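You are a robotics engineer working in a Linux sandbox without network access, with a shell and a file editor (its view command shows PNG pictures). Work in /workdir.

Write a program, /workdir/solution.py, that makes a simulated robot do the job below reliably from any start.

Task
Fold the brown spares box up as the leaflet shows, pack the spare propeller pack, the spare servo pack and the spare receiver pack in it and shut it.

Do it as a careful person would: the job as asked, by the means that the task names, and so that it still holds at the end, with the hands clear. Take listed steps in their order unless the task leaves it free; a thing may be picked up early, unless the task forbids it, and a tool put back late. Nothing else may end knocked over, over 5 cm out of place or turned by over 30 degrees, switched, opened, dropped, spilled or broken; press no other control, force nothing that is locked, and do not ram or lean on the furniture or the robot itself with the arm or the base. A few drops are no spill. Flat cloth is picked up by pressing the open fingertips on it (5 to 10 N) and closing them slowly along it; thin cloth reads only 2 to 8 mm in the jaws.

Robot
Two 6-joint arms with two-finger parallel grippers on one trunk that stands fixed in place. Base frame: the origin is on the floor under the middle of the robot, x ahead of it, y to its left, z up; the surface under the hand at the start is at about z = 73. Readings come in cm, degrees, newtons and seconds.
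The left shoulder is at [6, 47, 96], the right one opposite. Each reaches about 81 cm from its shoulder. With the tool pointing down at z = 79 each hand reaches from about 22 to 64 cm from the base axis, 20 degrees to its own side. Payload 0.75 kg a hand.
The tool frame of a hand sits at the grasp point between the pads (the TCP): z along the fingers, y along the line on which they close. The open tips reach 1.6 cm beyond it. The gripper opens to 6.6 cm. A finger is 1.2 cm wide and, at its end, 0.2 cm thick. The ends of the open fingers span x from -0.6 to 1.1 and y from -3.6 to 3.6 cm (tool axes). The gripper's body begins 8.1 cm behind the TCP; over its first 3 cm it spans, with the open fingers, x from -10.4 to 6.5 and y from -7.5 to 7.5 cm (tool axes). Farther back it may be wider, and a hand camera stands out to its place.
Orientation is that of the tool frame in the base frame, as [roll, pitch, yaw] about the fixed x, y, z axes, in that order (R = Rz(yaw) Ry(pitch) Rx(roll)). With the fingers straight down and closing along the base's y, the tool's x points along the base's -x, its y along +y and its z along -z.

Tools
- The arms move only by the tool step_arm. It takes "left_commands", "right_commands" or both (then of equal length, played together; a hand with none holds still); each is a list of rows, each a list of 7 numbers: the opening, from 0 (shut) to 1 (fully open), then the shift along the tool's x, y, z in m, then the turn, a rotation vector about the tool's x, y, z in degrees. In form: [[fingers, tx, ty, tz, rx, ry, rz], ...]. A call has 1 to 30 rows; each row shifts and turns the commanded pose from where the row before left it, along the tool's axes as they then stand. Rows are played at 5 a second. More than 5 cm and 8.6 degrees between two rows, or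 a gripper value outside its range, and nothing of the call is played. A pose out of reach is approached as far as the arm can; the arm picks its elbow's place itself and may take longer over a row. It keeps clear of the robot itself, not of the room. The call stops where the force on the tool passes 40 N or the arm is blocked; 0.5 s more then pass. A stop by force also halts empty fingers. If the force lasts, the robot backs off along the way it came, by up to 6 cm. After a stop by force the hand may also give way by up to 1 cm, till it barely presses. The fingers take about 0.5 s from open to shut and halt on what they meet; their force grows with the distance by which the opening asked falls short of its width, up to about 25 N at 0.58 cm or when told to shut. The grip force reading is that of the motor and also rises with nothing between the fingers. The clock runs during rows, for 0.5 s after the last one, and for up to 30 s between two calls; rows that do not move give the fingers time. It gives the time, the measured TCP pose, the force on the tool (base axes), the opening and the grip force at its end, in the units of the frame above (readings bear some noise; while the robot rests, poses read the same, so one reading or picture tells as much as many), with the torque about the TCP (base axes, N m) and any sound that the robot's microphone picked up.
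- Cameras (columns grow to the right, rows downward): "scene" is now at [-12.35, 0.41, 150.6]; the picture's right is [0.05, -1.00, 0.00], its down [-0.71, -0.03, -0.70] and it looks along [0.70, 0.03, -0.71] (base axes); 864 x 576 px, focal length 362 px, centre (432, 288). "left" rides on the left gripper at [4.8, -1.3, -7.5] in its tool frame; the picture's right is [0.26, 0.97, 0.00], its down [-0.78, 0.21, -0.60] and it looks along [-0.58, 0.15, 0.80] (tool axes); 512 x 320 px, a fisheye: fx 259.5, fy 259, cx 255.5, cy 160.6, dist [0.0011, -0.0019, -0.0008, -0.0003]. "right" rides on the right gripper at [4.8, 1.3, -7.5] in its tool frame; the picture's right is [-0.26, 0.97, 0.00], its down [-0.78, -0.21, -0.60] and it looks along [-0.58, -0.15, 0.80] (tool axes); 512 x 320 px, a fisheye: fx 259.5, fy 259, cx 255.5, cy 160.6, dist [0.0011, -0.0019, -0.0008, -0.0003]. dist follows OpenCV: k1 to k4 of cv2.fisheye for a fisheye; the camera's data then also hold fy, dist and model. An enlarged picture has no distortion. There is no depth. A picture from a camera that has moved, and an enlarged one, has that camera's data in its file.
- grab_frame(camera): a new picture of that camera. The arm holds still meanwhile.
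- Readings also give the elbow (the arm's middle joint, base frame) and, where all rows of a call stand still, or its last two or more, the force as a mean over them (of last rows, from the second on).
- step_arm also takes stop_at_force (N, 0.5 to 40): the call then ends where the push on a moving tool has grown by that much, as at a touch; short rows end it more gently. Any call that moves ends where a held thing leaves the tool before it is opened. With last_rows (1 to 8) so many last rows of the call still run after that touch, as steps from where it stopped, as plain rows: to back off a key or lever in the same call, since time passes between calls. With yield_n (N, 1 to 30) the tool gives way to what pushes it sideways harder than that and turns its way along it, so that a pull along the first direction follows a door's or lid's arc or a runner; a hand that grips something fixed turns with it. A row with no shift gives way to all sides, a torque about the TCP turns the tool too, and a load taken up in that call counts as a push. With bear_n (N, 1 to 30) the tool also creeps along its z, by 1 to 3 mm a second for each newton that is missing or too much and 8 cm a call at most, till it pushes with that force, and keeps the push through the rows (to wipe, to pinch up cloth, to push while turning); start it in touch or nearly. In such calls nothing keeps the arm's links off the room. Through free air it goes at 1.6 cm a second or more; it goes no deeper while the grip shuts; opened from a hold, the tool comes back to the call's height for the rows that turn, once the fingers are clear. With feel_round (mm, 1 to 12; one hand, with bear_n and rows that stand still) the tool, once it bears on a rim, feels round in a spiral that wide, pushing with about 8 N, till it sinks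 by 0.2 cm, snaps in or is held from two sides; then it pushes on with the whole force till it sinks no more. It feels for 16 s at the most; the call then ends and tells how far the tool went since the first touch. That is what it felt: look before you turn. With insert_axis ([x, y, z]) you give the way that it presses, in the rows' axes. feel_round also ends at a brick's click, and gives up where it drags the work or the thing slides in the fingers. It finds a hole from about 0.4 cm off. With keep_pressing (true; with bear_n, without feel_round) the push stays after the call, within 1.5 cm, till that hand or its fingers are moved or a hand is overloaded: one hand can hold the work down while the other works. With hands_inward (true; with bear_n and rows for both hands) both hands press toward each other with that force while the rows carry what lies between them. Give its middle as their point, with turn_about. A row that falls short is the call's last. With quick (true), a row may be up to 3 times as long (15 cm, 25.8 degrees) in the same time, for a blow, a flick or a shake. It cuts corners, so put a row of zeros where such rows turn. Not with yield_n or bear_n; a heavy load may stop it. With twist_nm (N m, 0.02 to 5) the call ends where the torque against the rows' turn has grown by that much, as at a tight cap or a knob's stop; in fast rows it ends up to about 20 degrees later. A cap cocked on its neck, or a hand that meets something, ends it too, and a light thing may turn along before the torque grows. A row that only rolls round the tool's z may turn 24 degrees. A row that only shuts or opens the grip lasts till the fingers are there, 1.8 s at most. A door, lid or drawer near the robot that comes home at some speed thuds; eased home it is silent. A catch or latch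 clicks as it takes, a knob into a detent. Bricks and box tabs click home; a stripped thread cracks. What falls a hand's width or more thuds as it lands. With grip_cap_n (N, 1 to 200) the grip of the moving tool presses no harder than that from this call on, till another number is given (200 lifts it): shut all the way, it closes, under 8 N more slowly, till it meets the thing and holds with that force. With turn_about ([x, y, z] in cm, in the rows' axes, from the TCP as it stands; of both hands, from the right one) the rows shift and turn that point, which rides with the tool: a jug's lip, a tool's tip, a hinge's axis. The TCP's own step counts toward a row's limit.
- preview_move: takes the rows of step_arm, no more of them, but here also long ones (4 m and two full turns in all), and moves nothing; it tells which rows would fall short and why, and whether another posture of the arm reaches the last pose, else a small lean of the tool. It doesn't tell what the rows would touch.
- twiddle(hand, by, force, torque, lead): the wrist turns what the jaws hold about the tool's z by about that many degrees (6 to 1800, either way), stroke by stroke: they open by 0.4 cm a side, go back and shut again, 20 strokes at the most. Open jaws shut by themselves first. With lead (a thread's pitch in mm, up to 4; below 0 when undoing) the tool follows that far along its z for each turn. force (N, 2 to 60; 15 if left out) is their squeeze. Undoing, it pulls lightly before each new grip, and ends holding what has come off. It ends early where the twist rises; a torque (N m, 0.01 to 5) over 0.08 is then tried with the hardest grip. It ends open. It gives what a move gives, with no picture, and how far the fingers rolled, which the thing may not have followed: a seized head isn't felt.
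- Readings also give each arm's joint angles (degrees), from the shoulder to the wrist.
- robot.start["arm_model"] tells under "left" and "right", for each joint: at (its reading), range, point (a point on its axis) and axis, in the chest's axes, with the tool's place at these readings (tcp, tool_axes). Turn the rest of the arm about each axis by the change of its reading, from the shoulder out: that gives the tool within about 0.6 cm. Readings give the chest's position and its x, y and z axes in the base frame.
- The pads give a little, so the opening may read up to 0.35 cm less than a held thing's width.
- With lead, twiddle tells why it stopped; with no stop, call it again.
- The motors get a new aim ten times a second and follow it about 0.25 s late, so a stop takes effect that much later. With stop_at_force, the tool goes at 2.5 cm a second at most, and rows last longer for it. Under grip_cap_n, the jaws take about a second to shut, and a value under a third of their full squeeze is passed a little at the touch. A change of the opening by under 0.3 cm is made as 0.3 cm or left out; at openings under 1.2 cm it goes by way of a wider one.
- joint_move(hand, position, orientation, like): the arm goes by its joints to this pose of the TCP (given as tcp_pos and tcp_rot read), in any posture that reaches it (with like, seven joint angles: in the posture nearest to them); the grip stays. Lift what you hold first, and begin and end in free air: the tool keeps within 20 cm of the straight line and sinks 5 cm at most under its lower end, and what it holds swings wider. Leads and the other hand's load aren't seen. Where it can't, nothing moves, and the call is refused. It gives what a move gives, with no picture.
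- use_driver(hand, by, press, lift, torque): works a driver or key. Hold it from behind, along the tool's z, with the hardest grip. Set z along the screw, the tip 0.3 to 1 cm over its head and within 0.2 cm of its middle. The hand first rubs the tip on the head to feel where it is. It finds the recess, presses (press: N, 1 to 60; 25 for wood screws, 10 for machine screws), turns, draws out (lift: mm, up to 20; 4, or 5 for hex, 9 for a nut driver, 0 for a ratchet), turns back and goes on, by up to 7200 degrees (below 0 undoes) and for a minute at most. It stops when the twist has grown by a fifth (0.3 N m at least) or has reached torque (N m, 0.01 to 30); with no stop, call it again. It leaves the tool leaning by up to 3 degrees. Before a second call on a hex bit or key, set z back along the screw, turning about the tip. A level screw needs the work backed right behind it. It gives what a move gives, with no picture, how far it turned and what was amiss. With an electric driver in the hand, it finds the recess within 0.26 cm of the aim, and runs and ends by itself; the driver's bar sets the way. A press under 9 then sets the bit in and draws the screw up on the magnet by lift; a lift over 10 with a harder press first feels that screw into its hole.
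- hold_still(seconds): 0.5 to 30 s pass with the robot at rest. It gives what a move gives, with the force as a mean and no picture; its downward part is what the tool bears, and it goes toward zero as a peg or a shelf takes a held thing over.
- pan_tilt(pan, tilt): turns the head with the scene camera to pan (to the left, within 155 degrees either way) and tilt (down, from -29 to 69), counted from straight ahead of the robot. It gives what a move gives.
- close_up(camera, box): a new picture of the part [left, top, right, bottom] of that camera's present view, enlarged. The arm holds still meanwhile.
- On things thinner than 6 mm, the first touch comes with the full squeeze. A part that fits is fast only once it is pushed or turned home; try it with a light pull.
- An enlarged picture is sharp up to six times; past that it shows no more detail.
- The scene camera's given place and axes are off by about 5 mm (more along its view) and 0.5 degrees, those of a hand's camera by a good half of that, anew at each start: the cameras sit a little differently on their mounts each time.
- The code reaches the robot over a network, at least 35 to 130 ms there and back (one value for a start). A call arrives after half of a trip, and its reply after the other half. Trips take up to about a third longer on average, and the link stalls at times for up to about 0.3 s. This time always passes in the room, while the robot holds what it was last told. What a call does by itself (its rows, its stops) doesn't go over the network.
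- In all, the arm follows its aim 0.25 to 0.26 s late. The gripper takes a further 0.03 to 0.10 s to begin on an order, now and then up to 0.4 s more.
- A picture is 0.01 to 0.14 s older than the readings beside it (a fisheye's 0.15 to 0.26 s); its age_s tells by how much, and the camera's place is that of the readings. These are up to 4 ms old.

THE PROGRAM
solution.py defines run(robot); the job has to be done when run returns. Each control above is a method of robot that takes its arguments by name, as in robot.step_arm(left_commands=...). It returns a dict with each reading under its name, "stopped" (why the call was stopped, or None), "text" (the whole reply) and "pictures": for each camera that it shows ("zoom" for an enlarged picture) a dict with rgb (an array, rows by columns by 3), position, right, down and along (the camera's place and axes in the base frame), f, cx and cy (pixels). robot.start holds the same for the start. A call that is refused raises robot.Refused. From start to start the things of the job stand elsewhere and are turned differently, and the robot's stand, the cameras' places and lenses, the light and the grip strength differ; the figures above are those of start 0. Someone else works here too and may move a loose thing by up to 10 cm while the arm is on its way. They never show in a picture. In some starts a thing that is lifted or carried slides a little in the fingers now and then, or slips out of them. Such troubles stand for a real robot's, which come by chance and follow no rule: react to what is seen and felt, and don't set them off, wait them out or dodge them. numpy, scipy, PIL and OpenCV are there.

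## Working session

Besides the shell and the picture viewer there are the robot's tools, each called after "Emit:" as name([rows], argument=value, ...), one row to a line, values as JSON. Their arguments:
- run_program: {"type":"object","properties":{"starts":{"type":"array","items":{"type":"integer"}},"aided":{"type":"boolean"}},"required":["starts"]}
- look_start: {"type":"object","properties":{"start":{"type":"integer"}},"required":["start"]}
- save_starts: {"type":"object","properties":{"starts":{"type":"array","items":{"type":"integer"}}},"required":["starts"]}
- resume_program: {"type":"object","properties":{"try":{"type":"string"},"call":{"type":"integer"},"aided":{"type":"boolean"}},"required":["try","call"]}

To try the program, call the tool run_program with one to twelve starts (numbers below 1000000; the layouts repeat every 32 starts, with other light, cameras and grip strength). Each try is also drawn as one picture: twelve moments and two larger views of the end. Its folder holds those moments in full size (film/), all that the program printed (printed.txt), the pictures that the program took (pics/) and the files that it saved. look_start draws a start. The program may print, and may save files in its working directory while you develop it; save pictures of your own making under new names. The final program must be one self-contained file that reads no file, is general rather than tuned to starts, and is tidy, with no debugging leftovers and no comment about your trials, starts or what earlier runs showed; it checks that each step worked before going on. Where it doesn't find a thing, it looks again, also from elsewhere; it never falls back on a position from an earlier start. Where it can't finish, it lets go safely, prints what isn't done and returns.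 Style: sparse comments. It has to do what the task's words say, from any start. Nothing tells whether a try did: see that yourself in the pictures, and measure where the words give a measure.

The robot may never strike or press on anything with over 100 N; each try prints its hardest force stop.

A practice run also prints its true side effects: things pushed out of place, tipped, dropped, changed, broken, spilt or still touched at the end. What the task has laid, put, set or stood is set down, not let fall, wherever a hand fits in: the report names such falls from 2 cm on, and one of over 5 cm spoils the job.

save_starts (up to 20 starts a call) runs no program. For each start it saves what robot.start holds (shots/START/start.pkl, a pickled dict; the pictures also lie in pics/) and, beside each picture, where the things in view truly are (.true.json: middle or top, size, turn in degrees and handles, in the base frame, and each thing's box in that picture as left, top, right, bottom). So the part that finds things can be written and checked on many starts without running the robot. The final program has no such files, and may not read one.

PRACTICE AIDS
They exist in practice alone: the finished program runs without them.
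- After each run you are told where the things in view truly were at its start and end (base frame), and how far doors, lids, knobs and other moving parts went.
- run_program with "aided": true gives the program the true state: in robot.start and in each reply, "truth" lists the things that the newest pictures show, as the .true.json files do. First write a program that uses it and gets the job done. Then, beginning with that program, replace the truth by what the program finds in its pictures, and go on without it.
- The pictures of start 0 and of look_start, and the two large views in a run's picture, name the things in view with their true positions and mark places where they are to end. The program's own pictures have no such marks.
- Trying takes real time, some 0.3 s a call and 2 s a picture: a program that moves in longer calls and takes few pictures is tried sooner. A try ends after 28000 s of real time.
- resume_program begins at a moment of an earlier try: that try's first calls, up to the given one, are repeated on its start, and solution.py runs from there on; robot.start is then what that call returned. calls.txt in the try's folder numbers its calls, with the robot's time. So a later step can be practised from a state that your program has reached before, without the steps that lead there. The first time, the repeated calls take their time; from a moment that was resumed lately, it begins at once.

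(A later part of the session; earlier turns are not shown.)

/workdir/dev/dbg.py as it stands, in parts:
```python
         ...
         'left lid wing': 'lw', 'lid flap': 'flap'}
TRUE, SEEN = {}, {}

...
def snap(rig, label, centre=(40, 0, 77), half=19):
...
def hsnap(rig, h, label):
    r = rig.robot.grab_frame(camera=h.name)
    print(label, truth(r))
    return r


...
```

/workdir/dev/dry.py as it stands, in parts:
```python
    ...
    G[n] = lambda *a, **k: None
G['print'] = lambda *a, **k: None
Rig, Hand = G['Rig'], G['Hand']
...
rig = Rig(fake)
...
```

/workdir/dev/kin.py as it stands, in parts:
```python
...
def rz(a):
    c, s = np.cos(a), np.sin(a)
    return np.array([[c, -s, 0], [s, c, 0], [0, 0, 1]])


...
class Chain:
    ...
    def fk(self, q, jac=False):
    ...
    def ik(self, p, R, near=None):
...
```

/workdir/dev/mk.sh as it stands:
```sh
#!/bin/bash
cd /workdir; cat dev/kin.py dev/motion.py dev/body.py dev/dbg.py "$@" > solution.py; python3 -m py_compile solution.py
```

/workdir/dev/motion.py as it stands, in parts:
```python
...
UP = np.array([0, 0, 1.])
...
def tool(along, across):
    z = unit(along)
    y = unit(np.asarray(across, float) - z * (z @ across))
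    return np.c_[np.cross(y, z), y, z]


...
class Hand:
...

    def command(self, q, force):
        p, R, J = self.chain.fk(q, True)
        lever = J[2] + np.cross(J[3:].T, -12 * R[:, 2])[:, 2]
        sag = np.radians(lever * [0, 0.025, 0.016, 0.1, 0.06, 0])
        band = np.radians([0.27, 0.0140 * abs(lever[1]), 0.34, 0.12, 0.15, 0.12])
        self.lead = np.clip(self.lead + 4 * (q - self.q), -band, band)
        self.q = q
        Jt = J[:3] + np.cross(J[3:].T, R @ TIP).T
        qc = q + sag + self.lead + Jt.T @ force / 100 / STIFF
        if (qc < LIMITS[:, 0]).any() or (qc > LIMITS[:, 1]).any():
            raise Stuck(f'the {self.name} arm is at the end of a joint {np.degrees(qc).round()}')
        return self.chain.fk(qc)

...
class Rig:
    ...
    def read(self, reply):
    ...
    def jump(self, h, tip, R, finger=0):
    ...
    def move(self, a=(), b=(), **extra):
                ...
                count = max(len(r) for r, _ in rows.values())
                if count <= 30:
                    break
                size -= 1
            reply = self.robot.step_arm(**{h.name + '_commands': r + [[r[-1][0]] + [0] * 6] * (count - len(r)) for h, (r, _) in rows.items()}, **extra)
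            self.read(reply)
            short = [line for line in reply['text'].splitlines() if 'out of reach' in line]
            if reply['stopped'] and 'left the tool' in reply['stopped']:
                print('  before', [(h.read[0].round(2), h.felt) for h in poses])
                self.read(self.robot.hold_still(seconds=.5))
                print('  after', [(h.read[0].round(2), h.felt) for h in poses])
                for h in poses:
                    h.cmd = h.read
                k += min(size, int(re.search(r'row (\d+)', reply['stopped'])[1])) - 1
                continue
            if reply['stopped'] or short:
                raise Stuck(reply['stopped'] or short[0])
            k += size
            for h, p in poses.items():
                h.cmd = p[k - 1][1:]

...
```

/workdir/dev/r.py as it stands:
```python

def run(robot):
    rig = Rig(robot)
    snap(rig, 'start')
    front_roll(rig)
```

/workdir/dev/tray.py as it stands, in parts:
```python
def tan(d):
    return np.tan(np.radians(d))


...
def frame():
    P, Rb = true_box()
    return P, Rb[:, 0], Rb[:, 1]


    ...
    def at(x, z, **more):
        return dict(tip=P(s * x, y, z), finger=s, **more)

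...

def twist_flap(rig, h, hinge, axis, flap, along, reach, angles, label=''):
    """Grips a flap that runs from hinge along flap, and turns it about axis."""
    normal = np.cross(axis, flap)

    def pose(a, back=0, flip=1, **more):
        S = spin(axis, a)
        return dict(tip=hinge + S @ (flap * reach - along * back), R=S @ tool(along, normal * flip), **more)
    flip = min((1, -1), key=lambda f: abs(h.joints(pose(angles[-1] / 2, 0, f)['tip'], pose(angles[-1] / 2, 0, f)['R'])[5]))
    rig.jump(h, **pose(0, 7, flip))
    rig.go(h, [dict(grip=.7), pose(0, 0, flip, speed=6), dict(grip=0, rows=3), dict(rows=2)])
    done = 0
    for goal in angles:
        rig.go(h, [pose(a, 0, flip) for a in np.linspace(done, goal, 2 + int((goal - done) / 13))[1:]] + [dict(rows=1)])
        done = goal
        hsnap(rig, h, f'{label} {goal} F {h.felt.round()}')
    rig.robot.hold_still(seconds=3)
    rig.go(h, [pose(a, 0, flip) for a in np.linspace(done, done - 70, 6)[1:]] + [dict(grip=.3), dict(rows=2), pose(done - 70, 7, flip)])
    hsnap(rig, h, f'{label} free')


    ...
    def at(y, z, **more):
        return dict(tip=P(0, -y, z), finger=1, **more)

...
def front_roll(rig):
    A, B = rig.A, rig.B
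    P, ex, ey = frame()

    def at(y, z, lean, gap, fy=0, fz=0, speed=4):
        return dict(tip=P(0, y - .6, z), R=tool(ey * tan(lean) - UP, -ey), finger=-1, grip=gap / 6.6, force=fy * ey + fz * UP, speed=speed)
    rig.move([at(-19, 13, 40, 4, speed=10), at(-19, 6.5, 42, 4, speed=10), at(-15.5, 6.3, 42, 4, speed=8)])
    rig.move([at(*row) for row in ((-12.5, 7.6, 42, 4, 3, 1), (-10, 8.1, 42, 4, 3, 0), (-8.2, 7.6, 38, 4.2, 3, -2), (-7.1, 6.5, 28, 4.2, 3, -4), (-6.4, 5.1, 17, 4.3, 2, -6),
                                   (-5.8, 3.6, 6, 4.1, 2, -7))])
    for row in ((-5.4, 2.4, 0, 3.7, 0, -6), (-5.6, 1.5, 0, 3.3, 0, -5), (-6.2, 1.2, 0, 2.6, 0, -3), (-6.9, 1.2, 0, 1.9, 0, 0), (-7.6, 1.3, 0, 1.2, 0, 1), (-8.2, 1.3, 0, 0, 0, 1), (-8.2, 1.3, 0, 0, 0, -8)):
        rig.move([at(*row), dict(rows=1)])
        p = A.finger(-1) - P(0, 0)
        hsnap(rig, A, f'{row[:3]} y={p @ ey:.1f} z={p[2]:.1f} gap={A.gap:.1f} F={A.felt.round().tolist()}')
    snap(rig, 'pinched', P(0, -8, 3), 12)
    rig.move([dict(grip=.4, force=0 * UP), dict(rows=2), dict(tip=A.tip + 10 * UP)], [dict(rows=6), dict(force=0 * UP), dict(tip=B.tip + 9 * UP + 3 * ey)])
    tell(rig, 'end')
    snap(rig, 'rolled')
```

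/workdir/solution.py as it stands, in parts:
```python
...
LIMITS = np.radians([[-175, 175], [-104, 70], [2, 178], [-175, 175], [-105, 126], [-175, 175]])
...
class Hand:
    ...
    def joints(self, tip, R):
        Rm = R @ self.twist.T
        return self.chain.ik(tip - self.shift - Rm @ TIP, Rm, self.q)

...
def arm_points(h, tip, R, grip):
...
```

```bash
cd /workdir && cat dev/rect.py; ls runs | head -12; ls runs/034_start1/pics/*zoom.png runs/033_start1/pics/*zoom.png; cat runs/033_start1/pics/$(ls runs/033_start1/pics | grep zoom.json | head -1)
```

```text
import json, numpy as np, cv2
from PIL import Image
def load(p):
    d=json.load(open(p+'.json')); d['rgb']=np.array(Image.open(p+'.png').convert('RGB')); return d
def proj(c,P):
    v=P-np.array(c['position']); x=v@np.array(c['right']); y=v@np.array(c['down']); z=v@np.array(c['along'])
    return c['cx']+c['f']*x/z, c['cy']+c['f']*y/z
a=np.radians(174.3); R=np.array([[np.cos(a),-np.sin(a),0],[np.sin(a),np.cos(a),0],[0,0,1]])
S=28
ys=np.arange(-22,38,1/S); xs=np.arange(-16,16,1/S)
Y,X=np.meshgrid(ys,xs)
P=np.stack([X,Y,0*X],-1)@R.T+np.array([49.1,5,73.3])
out=None
for n in ['009','010','011']:
    c=load(f'runs/003_start0/pics/{n}_zoom')
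    u,v=proj(c,P)
    im=cv2.remap(c['rgb'],u.astype('f4'),v.astype('f4'),cv2.INTER_CUBIC)
    m=(u>2)&(u<861)&(v>2)&(v<573)
    if out is None: out=im
    else: out[m]=im[m]
for y in range(-20,38,2):
    cv2.line(out,(int((y+22)*S),0),(int((y+22)*S),12),(255,0,0),1); cv2.putText(out,str(y),(int((y+22)*S)-8,26),0,0.45,(255,0,0),1)
for x in range(-14,16,2):
    cv2.line(out,(0,int((x+16)*S)),(12,int((x+16)*S)),(255,0,0),1); cv2.putText(out,str(x),(14,int((x+16)*S)+4),0,0.45,(255,0,0),1)
Image.fromarray(out).save('/tmp/rect.png')
003_start0
004_start0
005_start0
006_start0
007_start0
008_start2
009_start2
010_start1
011_start1
012_start1
013_start1
014_start1
runs/033_start1/pics/001_zoom.png
runs/033_start1/pics/008_zoom.png
runs/033_start1/pics/052_zoom.png
runs/033_start1/pics/060_zoom.png
runs/033_start1/pics/104_zoom.png
runs/033_start1/pics/131_zoom.png
runs/034_start1/pics/105_zoom.png
runs/034_start1/pics/107_zoom.png
runs/034_start1/pics/144_zoom.png
runs/034_start1/pics/159_zoom.png
runs/034_start1/pics/198_zoom.png
runs/034_start1/pics/200_zoom.png
{"position": [-13.47, 0.11, 149.06], "right": [0.0155, -0.9999, 0.0], "down": [-0.8352, -0.0129, -0.5499], "along": [0.5498, 0.0085, -0.8353], "f": 1358.0, "cx": 419.9, "cy": 364.3, "age_s": 0.039}
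```

```bash
cd /workdir && cat > dev/blank.py <<'E'


TABLE, CARD = 73.0, 0.3


def _pair(half):
    return [(x, y) for x, y in half] + [(-x, y) for x, y in half[::-1]]


def _panels():
    """name: (parent, a point of the crease, its axis, outline), in the flat blank's axes: x to the right, y to the lid."""
    X, Y = np.eye(3)[:2]
    p = {'base': (None, None, None, _pair([(8.65, -9.15), (8.65, 9.17)])),
         'front': ('base', (0, -9.15), -X, _pair([(8.8, -13.85), (8.8, -9.15)])),
         'top': ('front', (0, -13.85), -X, _pair([(8.5, -14.53), (8.5, -13.85)])),
         'inner': ('top', (0, -14.53), -X, _pair([(3.15, -18.85), (3.3, -19.15), (6.3, -19.15), (6.45, -18.85), (8.1, -18.85), (8.4, -14.53)])),
         'back': ('base', (0, 9.17), X, _pair([(8.65, 9.17), (8.65, 13.88)])),
         'lid': ('back', (0, 13.88), X, _pair([(8.21, 13.88), (8.21, 31.17)])),
         'flap': ('lid', (0, 31.17), X, _pair([(7.7, 31.17), (6.55, 34.95)]))}
    for s in (1, -1):
        for name, parent, point, axis, outline in (
                ('side', 'base', (8.65, 0), -s * Y, [(8.65, -8.82), (13.4, -8.82), (13.4, 8.82), (8.65, 8.82)]),
                ('front ear', ('side', s), (0, -8.82), -X, [(8.9, -14.65), (12.1, -14.65), (13.15, -12.6), (13.15, -8.82), (8.9, -8.82)]),
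                ('back ear', ('side', s), (0, 8.82), X, [(9, 8.82), (13.2, 8.82), (13.2, 14.15), (9, 14.15)]),
                ('wing', 'lid', (8.21, 0), -s * Y, [(8.21, 14.5), (10.3, 15.7), (12.1, 18.7), (12.1, 28.9), (8.21, 30.3)])):
            p[name, s] = (parent, (point[0] * s, point[1]), axis, [(x * s, y) for x, y in outline[::s]])
    return p


PANELS = _panels()


def spin(axis, degrees):
    return Rot.from_rotvec(np.asarray(axis, float) / np.linalg.norm(axis) * np.radians(degrees)).as_matrix()


def folded(angles):
    """Each panel's turn and shift in the base panel's axes."""
    out = {'base': (np.eye(3), np.zeros(3))}
    for name, (parent, point, axis, _) in list(PANELS.items())[1:]:
        R, t = out[parent]
        S, c = spin(axis, angles.get(name, 0)), np.array([*point, CARD / 2])
        out[name] = (R @ S, t + R @ (c - S @ c))
    return out
E
cat > dev/rect2.py <<'E'
import sys; sys.path.insert(0,'dev')
exec(open('dev/rect.py').read().split("for y in range(-20")[0])
from scipy.spatial.transform import Rotation as Rot
exec(open('dev/blank.py').read())
for n,(_,_,_,o) in PANELS.items():
    pts=np.array([[(y+22)*S,(x+16)*S] for x,y in o])
    cv2.polylines(out,[(pts*16).astype(np.int32)],True,(0,255,255),1,cv2.LINE_AA,4)
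Image.fromarray(out).save('/tmp/m.png')
E
python3 dev/rect2.py
```

```text
(no output)
```

View /tmp/m.png

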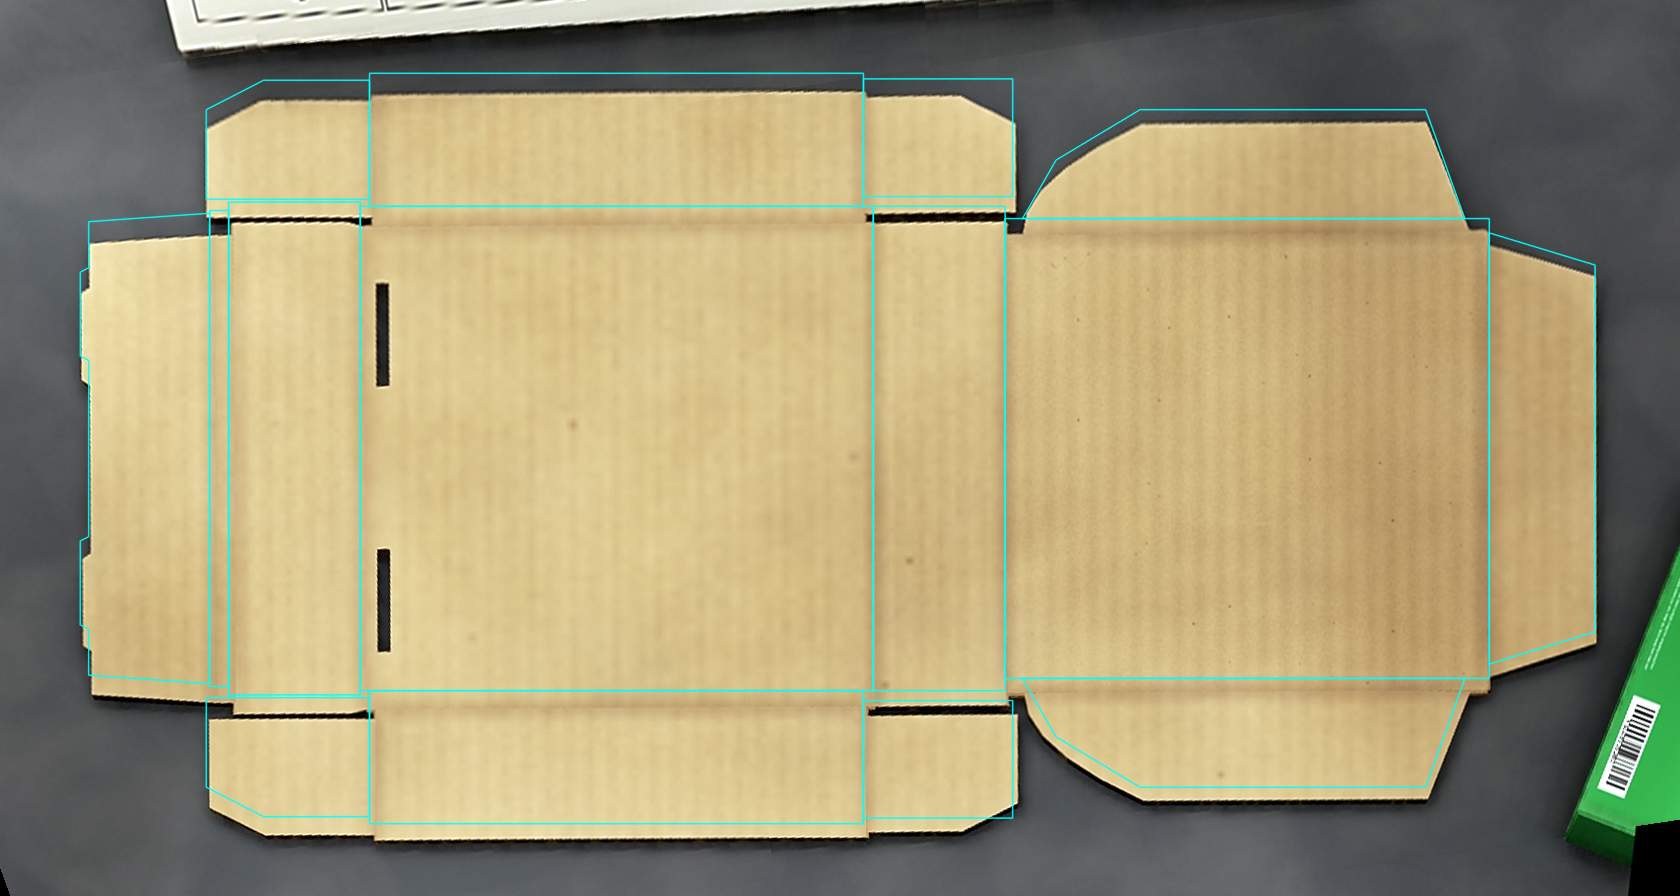

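```bash
cd /workdir && python3 - <<'E'
s=open('dev/blank.py').read()
s=s.replace("[(9, 8.82), (13.2, 8.82), (13.2, 14.15), (9, 14.15)]","[(9, 8.82), (13.17, 8.82), (13.17, 12.25), (12.15, 14.15), (9, 14.15)]")
s=s.replace("[(8.21, 14.5), (10.3, 15.7), (12.1, 18.7), (12.1, 28.9), (8.21, 30.3)]","[(8.21, 14.5), (9, 14.65), (9.75, 15.2), (10.85, 16.5), (12.1, 18.7), (12.1, 28.9), (8.21, 30.3)]")
open('dev/blank.py','w').write(s)
s=open('dev/tray.py').read()
a=s.index("def spin(axis"); b=s.index("def twist_flap")
s=s[:a]+s[b:]
a=s.index("    rig.move([at(*row) for row in ((-12.5")
s=s[:a]+'''    rig.move([at(*row) for row in ((-12.5, 7.6, 42, 4, 3, 1), (-10, 8.1, 42, 4, 3, 0), (-8.2, 7.6, 38, 4.2, 3, -2))])
    rig.move([at(*row) for row in ((-7.1, 6.5, 28, 4.2, 3, -4), (-6.4, 5.1, 17, 4.3, 2, -6), (-5.8, 3.6, 6, 4.1, 2, -7), (-5.4, 2.4, 0, 3.7, 0, -6), (-5.6, 1.5, 0, 3.3, 0, -5),
                                   (-6.2, 1.3, 0, 2.6, 0, -3), (-6.9, 1.4, 0, 1.9, 0, 0), (-7.6, 1.6, 0, 1.2, 0, 1), (-7.8, 1.7, 0, 0, 0, 1))] + [dict(rows=2)])
    hsnap(rig, A, f'pinched {A.gap} {A.felt.round()}')
    rig.move([dict(grip=.4, force=0 * UP), dict(rows=1), dict(tip=A.tip + 5 * UP)])
    seat(rig)


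def seat(rig):
    A, B = rig.A, rig.B
    P, ex, ey = frame()
    R = tool(-UP, ex)
    R = tool(-UP, -ey)
    rig.move([dict(tip=P(0, -8.6, 6.5), R=R, grip=0), dict(rows=2), dict(tip=P(0, -8.6, 5.2), speed=3), dict(force=-6 * UP), dict(rows=1)])
    hsnap(rig, A, f'touch z={A.at[2] - 73:.2f} y={(A.at - P(0, 0)) @ ey:.2f} {A.felt.round()}')
    for f in (12, 20):
        rig.move([dict(force=-f * UP), dict(rows=2)])
        hsnap(rig, A, f'press z={A.at[2] - 73:.2f} {A.felt.round()}')
    rig.move([dict(force=0 * UP), dict(tip=A.tip + 4 * UP)], [dict(force=0 * UP), dict(tip=B.tip + 9 * UP + 3 * ey)])
    snap(rig, 'seated', P(0, -8, 3), 12)
'''
open('dev/tray.py','w').write(s)
s=open('dev/motion.py').read()
a=s.index("                print('  before'"); b=s.index("                k += min(size")
s=s[:a]+'''                for h in poses:
                    h.cmd = h.resting()
'''+s[b:]
s=s.replace("""    def command(self, q, force):
        p, R, J = self.chain.fk(q, True)
        lever = J[2] + np.cross(J[3:].T, -12 * R[:, 2])[:, 2]
        sag = np.radians(lever * [0, 0.025, 0.016, 0.1, 0.06, 0])
""","""    def sag(self, q):
        p, R, J = self.chain.fk(q, True)
        lever = J[2] + np.cross(J[3:].T, -12 * R[:, 2])[:, 2]
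        return np.radians(lever * [0, 0.025, 0.016, 0.1, 0.06, 0]), lever, R, J

    def resting(self):
        q = self.chain.ik(*self.read, self.q)
        return self.chain.fk(q + self.sag(q)[0])

    def command(self, q, force):
        sag, lever, R, J = self.sag(q)
""")
open('dev/motion.py','w').write(s)
E
cat dev/mk.sh; sed -i 's#dev/body.py#dev/body.py dev/blank.py#' dev/mk.sh
cat > dev/back.py <<'E'


def tray_grip(P, ex, ey, pitch=0, **more):
    S = spin(ex, pitch)
    edge = P(0, -9.3)
    return dict(tip=edge + S @ (P(0, -8.8, 2) - edge), R=S @ tool(-UP, -ey), **more)


def hold_tray(rig):
    A = rig.A
    P, ex, ey = frame()
    g = tray_grip(P, ex, ey)
    rig.jump(A, g['tip'] + 7 * UP, g['R'])
    rig.move([dict(grip=.5), g, dict(grip=0, rows=2), dict(rows=2)])
    print('tray gap', A.gap)


def carry(rig, goal, yaw=180):
    G = rz(np.radians(yaw))
    g = tray_grip(lambda x, y, z=0: np.array([*goal, 73]) + G @ [x, y, z], G[:, 0], G[:, 1])
    rig.move([dict(tip=rig.A.tip + .3 * UP), dict(g, tip=g['tip'] + .3 * UP, speed=6), g, dict(force=-3 * UP), dict(rows=1)])
    if DRY:
        TRUE['brown spares box'] = dict(centre=[*goal, 73], yaw=yaw)
    snap(rig, 'carried')


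def back_ears(rig):
    B = rig.B
    P, ex, ey = frame()
    for s in (1, -1):
        twist_flap(rig, B, P(8.65 * s, 8.82, 2.9), s * UP, spin(s * UP, -10) @ ey, -UP, 4.1, (110, 170), 'ear')
    snap(rig, 'back ears')


def lid_axes(ex, ey, b):
    return spin(ex, b) @ ey, spin(ex, b) @ UP


def back_wall(rig):
    A, B = rig.A, rig.B
    P, ex, ey = frame()
    T = 18

    def both(t, b, back=0, **more):
        S, edge = spin(ex, t), P(0, -9.3)
        d, n = lid_axes(ex, ey, b)
        return tray_grip(P, ex, ey, t, rows=more.get('rows', 1)), dict(tip=edge + S @ (P(0, 9.17, .15) - edge) + d * (23.3 + back), R=tool(-d, -n), **more)
    rig.move([dict(force=0 * UP), both(T, T)[0]])
    hsnap(rig, A, 'pitched')
    rig.jump(B, **both(T, T - 2, 6)[1])
    rig.move([], [dict(grip=1), both(T, T - 2, speed=6)[1], dict(grip=0, rows=4), dict(rows=2)])
    hsnap(rig, B, f'gap {B.gap}')
    for part in (((12, 24), (6, 30), (0, 36), (0, 48), (0, 60)), ((0, 70), (0, 80), (0, 90))):
        ways = [both(t, b, rows=3, force=2 * lid_axes(ex, ey, b)[0]) for t, b in part]
        rig.move([w[0] for w in ways], [w[1] for w in ways])
        hsnap(rig, B, f'{part[-1]} {B.felt.round()}')
    rig.move([dict(force=-3 * UP)], [dict(rows=15)] + [both(0, b, force=0 * UP)[1] for b in (78, 65, 52)] + [dict(grip=.6), both(0, 52, 6)[1]])
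    snap(rig, 'back wall')


def wings(rig, b=48):
    B = rig.B
    P, ex, ey = frame()
    d, n = lid_axes(ex, ey, b)
    for s in (1, -1):
        twist_flap(rig, B, P(8.21 * s, 9.17, .15) + d * 18.3, -s * d, s * ex, -d - s * ex * tan(22), 2.7, (60, 110, 150), 'wing')
    snap(rig, 'wings')


def flap(rig, b=48):
    B = rig.B
    P, ex, ey = frame()
    d, n = lid_axes(ex, ey, b)
    twist_flap(rig, B, P(0, 9.17, .15) + d * 22, ex, d, -d, 1.6, (50, 100), 'flap', 45)
    snap(rig, 'flap')
E
python3 - <<'E'
s=open('/workdir/dev/tray.py').read()
s=s.replace("angles, label=''):","angles, label='', spring=70):").replace("done - 70","done - spring")
open('/workdir/dev/tray.py','w').write(s)
s=open('/workdir/dev/dbg.py').read()
s=s.replace("TRUE, SEEN = {}, {}","TRUE, SEEN, DRY = {}, {}, False")
open('/workdir/dev/dbg.py','w').write(s)
s=open('/workdir/dev/dry.py').read()
s=s.replace("G['print'] =","G['DRY'] = True\nG['print'] =")
open('/workdir/dev/dry.py','w').write(s)
E
dev/mk.sh dev/tray.py dev/back.py dev/r.py; python3 dev/dry.py 39.7,6,180 'hold_tray(rig);carry(rig,(36,2));back_ears(rig);back_wall(rig)'
```

```text
#!/bin/bash
cd /workdir; cat dev/kin.py dev/motion.py dev/body.py dev/dbg.py "$@" > solution.py; python3 -m py_compile solution.py
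j A q1<31 q3 0>0 q4 60..60 q5 -43..-43 | d 12.0 plat 19.4 low 17.0 far 47
m A q1<39 q3 0>0 q4 51..60 q5 -43..-43 | d 12.0 plat 18.9 low 10.0 far 48
m A q1<40 q3 0>0 q4 51..52 q5 -50..-43 | d 10.4 plat 15.6 low 10.0 far 48
j B q1<22 q3 0>0 q4 55..55 q5 160..160 | d 10.3 plat 4.6 low 17.9 far 31
m B q1<30 q3 0>0 q4 45..55 q5 160..160 | d 9.4 plat 4.6 low 10.9 far 32
m B q1<40 q3 0>0 q4 45..54 q5 48..153 | d 2.3 plat 5.1 low 10.9 far 40
m B q1<43 q3 0>0 q4 55..57 q5 -7..42 | d 0.1 plat 6.7 low 10.9 far 40
m B q1<43 q3 0>0 q4 53..63 q5 -3..57 | d 0.1 plat 7.1 low 10.9 far 40
j B q1<44 q3 0>0 q4 72..72 q5 -57..-57 | d 8.1 plat 21.1 low 17.9 far 49
m B q1<50 q3 0>0 q4 63..72 q5 -57..-57 | d 4.5 plat 19.0 low 10.9 far 51
m B q1<50 q3 0>0 q4 60..64 q5 -51..60 | d 2.4 plat 17.3 low 10.9 far 50
m B q1<59 q3 0>0 q4 64..73 q5 66..120 | d 1.8 plat 14.5 low 10.9 far 49
m B q1<58 q3 0>0 q4 63..72 q5 49..115 | d 1.8 plat 14.8 low 10.9 far 49
m A q1<40 q3 0>-25 q4 32..51 q5 -50..-24 | d 5.4 plat 15.6 low 8.2 far 45
j B q1<26 q3 70>70 q4 81..81 q5 113..113 | d 41.2 plat 10.5 low 9.2 far 39
m B q1<29 q3 70>80 q4 76..81 q5 110..113 | d 35.6 plat 10.4 low 7.5 far 40
STUCK the right arm is at the end of a joint [  26.    1.  117.   41.   50. -178.]
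```

```bash
cd /workdir && python3 - <<'E'
s=open('dev/back.py').read()
s=s.replace("def tray_grip(P, ex, ey, pitch=0, **more):","def tray_grip(P, ex, ey, pitch=0, x=0, **more):").replace("P(0, -8.8, 2) - edge","P(x, -8.8, 2) - edge")
s=s.replace("""def hold_tray(rig):
    A = rig.A
    P, ex, ey = frame()
    g = tray_grip(P, ex, ey)
    rig.jump(A, g['tip'] + 7 * UP, g['R'])
    rig.move([dict(grip=.5), g, dict(grip=0, rows=2), dict(rows=2)])
""","""def hold_tray(rig, x=0, again=False):
    A = rig.A
    P, ex, ey = frame()
    g = tray_grip(P, ex, ey, 0, x)
    if again:
        rig.move([dict(grip=.4, force=0 * UP), dict(tip=A.tip + 4 * UP), dict(g, tip=g['tip'] + 4 * UP)])
    else:
        rig.jump(A, g['tip'] + 7 * UP, g['R'])
    rig.move([dict(grip=.5), g, dict(grip=0, rows=2), dict(force=-3 * UP, rows=2)])
""")
s=s.replace("""    for s in (1, -1):
        twist_flap(rig, B, P(8.65""","""    for s in (1, -1):
        hold_tray(rig, -4.5 * s, True)
        twist_flap(rig, B, P(8.65""")
s=s.replace("    snap(rig, 'back ears')","    hold_tray(rig, 0, True)\n    snap(rig, 'back ears')")
s=s.replace("R=tool(-d, -n)","R=tool(-d, n)")
open('dev/back.py','w').write(s)
E
dev/mk.sh dev/tray.py dev/back.py dev/r.py; python3 dev/dry.py 39.7,6,180 'hold_tray(rig);carry(rig,(36,2));back_ears(rig);back_wall(rig);carry(rig,(42,4));wings(rig);flap(rig)' | tail -n +4 | cut -c1-130
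```

```text
m A q1<40 q3 0>0 q4 51..61 q5 -50..-46 | d 9.2 plat 15.6 low 10.0 far 48
m A q1<44 q3 0>0 q4 56..61 q5 -46..-46 | d 10.9 plat 18.4 low 10.0 far 49
j B q1<22 q3 0>0 q4 55..55 q5 160..160 | d 12.7 plat 4.6 low 17.9 far 31
m B q1<30 q3 0>0 q4 45..55 q5 160..160 | d 11.9 plat 4.6 low 10.9 far 32
m B q1<40 q3 0>0 q4 45..54 q5 48..153 | d 4.5 plat 5.1 low 10.9 far 40
m B q1<43 q3 0>0 q4 55..57 q5 -7..42 | d 0.4 plat 6.7 low 10.9 far 40
m B q1<43 q3 0>0 q4 53..63 q5 -3..57 | d 0.2 plat 7.1 low 10.9 far 40
m A q1<44 q3 0>0 q4 53..61 q5 -55..-46 | d 2.7 plat 11.2 low 10.0 far 49
m A q1<36 q3 0>0 q4 47..53 q5 -55..-55 | d 2.7 plat 11.1 low 10.0 far 40
j B q1<44 q3 0>0 q4 72..72 q5 -57..-57 | d 8.8 plat 21.1 low 17.9 far 49
m B q1<50 q3 0>0 q4 63..72 q5 -57..-57 | d 7.1 plat 19.0 low 10.9 far 51
m B q1<50 q3 0>0 q4 60..64 q5 -51..60 | d 4.9 plat 17.3 low 10.9 far 50
m B q1<59 q3 0>0 q4 64..73 q5 66..120 | d 4.1 plat 14.5 low 10.9 far 49
m B q1<58 q3 0>0 q4 63..72 q5 49..115 | d 4.0 plat 14.8 low 10.9 far 49
m A q1<36 q3 0>0 q4 47..57 q5 -55..-50 | d 2.7 plat 11.1 low 10.0 far 44
m A q1<40 q3 0>0 q4 51..57 q5 -50..-50 | d 2.7 plat 15.6 low 10.0 far 45
m A q1<40 q3 0>-25 q4 32..51 q5 -50..-24 | d 5.4 plat 15.6 low 8.2 far 45
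j B q1<27 q3 70>70 q4 82..82 q5 -66..-66 | d 41.2 plat 15.7 low 9.2 far 44
m B q1<29 q3 70>80 q4 77..82 q5 -69..-66 | d 35.6 plat 15.7 low 7.5 far 45
m A q1<40 q3 -21>0 q4 34..51 q5 -50..-28 B q1<26 q3 79>33 q4 50..74 q5 -66..12 | d 22.8 plat 15.6 low 8.4 far 45
m A q1<40 q3 0>0 q4 51..51 q5 -50..-50 B q1<30 q3 28>0 q4 54..88 q5 19..53 | d 9.5 plat 15.6 low 10.0 far 45
m A q1<40 q3 0>0 q4 51..51 q5 -50..-50 B q1<30 q3 0>43 q4 50..88 q5 -8..53 | d 9.5 plat 15.6 low 10.0 far 45
m A q1<44 q3 0>0 q4 52..56 q5 -50..-43 | d 28.7 plat 15.6 low 10.0 far 51
j B q1<-20 q3 72>72 q4 15..15 q5 163..163 | d 29.0 plat 3.7 low 19.4 far 26
m B q1<0 q3 72>133 q4 12..15 q5 103..163 | d 24.2 plat 1.2 low 14.2 far 30
m B q1<4 q3 125>14 q4 6..31 q5 -172..145 | d 21.8 plat 1.7 low 14.8 far 33
m B q1<15 q3 15>26 q4 35..56 q5 -76..-49 | d 19.0 plat 10.2 low 20.3 far 39
m B q1<23 q3 27>39 q4 58..67 q5 -47..-27 | d 19.2 plat 16.0 low 17.5 far 46
m B q1<22 q3 37>16 q4 42..66 q5 -67..-30 | d 19.1 plat 12.0 low 17.9 far 45
j B q1<62 q3 45>45 q4 107..107 q5 11..11 | d 29.4 plat 22.8 low 19.4 far 67
m B q1<62 q3 45>45 q4 92..107 q5 4..11 | d 24.1 plat 22.3 low 14.2 far 67
m B q1<56 q3 43>25 q4 82..93 q5 -43..-0 | d 21.8 plat 22.1 low 14.8 far 65
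m B q1<43 q3 24>18 q4 52..78 q5 -86..-48 | d 19.0 plat 23.5 low 20.4 far 56
m B q1<26 q3 18>34 q4 27..48 q5 -139..-91 | d 19.2 plat 20.0 low 17.5 far 50
m B q1<38 q3 30>20 q4 29..82 q5 -130..-59 | d 19.0 plat 20.9 low 17.9 far 54
j B q1<8 q3 47>47 q4 64..64 q5 -11..-11 | d 31.6 plat 24.1 low 24.5 far 41
m B q1<14 q3 47>52 q4 54..64 q5 -13..-11 | d 26.4 plat 22.3 low 19.3 far 48
m B q1<26 q3 43>-6 q4 54..80 q5 -4..41 | d 20.1 plat 22.5 low 20.6 far 48
STUCK the right arm is at the end of a joint [ 52.  62.  33. -42. 128.  39.]
```

```bash
cd /workdir && cat > dev/scan.py <<'E'
"""helpers for offline pose screening"""
import numpy as np, itertools
from scipy.spatial import cKDTree
exec(open('/workdir/solution.py').read())
HA, HB = Hand('left', 1), Hand('right', -1)
def place(cx, cy, yaw):
    G = rz(np.radians(yaw)); c = np.array([cx, cy, 73.])
    return (lambda x, y, z=0: c + G @ [x, y, z]), G[:, 0], G[:, 1]
def judge(h, poses, other=None, grip=0):
    """min |q4|, limit margin, platform gap, far reach, gap to other hand"""
    h.q = None; Q = []; plat = d = 99; far = 0
    for tip, R in poses:
        q = h.joints(tip, R)
        if q is None: return None
        if h.q is not None and np.abs(q - h.q).max() > 1.2: return None
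        h.q = q; Q.append(q)
        Pn, _ = arm_points(h, tip, R, grip); Pn = Pn[::3]
        plat = min(plat, np.hypot(np.maximum(Pn[:, 0] - 14.3, 0), np.maximum(Pn[:, 2] - 91.2, 0)).min())
        far = max(far, (Pn[:, 0] - (Pn[:, 2] - 73) * .2)[Pn[:, 2] < 105].max(initial=0))
        if other is not None: d = min(d, other.query(Pn)[0].min())
    Q = np.array(Q)
    return dict(q4=np.degrees(np.abs(Q[:, 4]).min()), lim=np.degrees(np.minimum(Q - LIMITS[:, 0], LIMITS[:, 1] - Q).min()), plat=plat, far=far, d=d)
def show(r): return ' '.join(f'{k} {v:.0f}' for k, v in r.items()) if r else '--'
E
cat > /tmp/s.py <<'E'
exec(open('/workdir/dev/scan.py').read())
for b1,cx,cy in itertools.product((48,70),(36,40,44),(0,6)):
    P,ex,ey=place(cx,cy,180)
    g=tray_grip(P,ex,ey); oth=cKDTree(arm_points(HA,g['tip'],g['R'],0)[0])
    line=f'b{b1} {cx},{cy}: '
    for s in (1,-1):
        best=[]
        for flip in (1,-1):
            poses=[]
            for a,b in [(0,48)]+[(a,b1) for a in range(0,151,15)]:
                d,n=lid_axes(ex,ey,b); S=spin(-s*d,a); t=np.interp(a,[50,150],[8,35])
                poses.append((P(8.21*s,9.17,.15)+d*18.7+S@(s*ex*2.8), S@tool(-d-s*ex*tan(t),n*flip)))
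            best.append(judge(HB,poses,oth))
        line+=' | '.join(show(r) for r in best)+'  ||  '
    print(line)
E
python3 /tmp/s.py
```

```text
b48 36,0: q4 27 lim 22 plat 4 far 39 d 21 | --  ||  q4 12 lim 40 plat 12 far 56 d 19 | q4 12 lim 8 plat 17 far 51 d 20  ||  
b48 36,6: q4 20 lim 15 plat 4 far 39 d 21 | --  ||  q4 16 lim 37 plat 12 far 56 d 19 | q4 16 lim 2 plat 17 far 51 d 20  ||  
b48 40,0: q4 31 lim 22 plat 8 far 43 d 21 | --  ||  q4 14 lim 33 plat 16 far 60 d 19 | q4 14 lim 5 plat 21 far 55 d 20  ||  
b48 40,6: q4 24 lim 15 plat 8 far 43 d 21 | --  ||  q4 17 lim 30 plat 16 far 60 d 19 | q4 17 lim -2 plat 21 far 55 d 20  ||  
b48 44,0: q4 34 lim 21 plat 12 far 47 d 21 | --  ||  q4 17 lim 26 plat 20 far 64 d 19 | q4 17 lim 1 plat 23 far 59 d 20  ||  
b48 44,6: q4 28 lim 14 plat 12 far 47 d 21 | --  ||  q4 20 lim 22 plat 20 far 64 d 19 | --  ||  
b70 36,0: -- | --  ||  q4 49 lim 36 plat 13 far 56 d 8 | --  ||  
b70 36,6: -- | --  ||  q4 55 lim 25 plat 13 far 56 d 8 | --  ||  
b70 40,0: -- | --  ||  q4 49 lim 27 plat 17 far 60 d 8 | --  ||  
b70 40,6: -- | --  ||  -- | --  ||  
b70 44,0: -- | --  ||  q4 50 lim 10 plat 20 far 64 d 8 | --  ||  
b70 44,6: -- | --  ||  -- | --  ||  
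```

```bash
cd /workdir && ls dev runs | head -100
```

```text
dev:
back.py
blank.py
body.py
dbg.py
dry.py
exp1.py
exp2.py
exp3.py
exp4.py
exp5.py
fitk.py
geo.py
kin.py
last.sh
mk.sh
mont.py
motion.py
off.py
plot.py
r.py
rect.py
rect2.py
scan.py
tops.py
tray.py

runs:
003_start0
004_start0
005_start0
006_start0
007_start0
008_start2
009_start2
010_start1
011_start1
012_start1
013_start1
014_start1
015_start1
016_start1
017_start1
018_start1
019_start1
020_start1
021_start1
022_start1
023_start1
024_start1
025_start1
026_start1
027_start1
028_start1
029_start1
030_start1
031_start1
032_start1
033_start1
034_start1
035_start1
```

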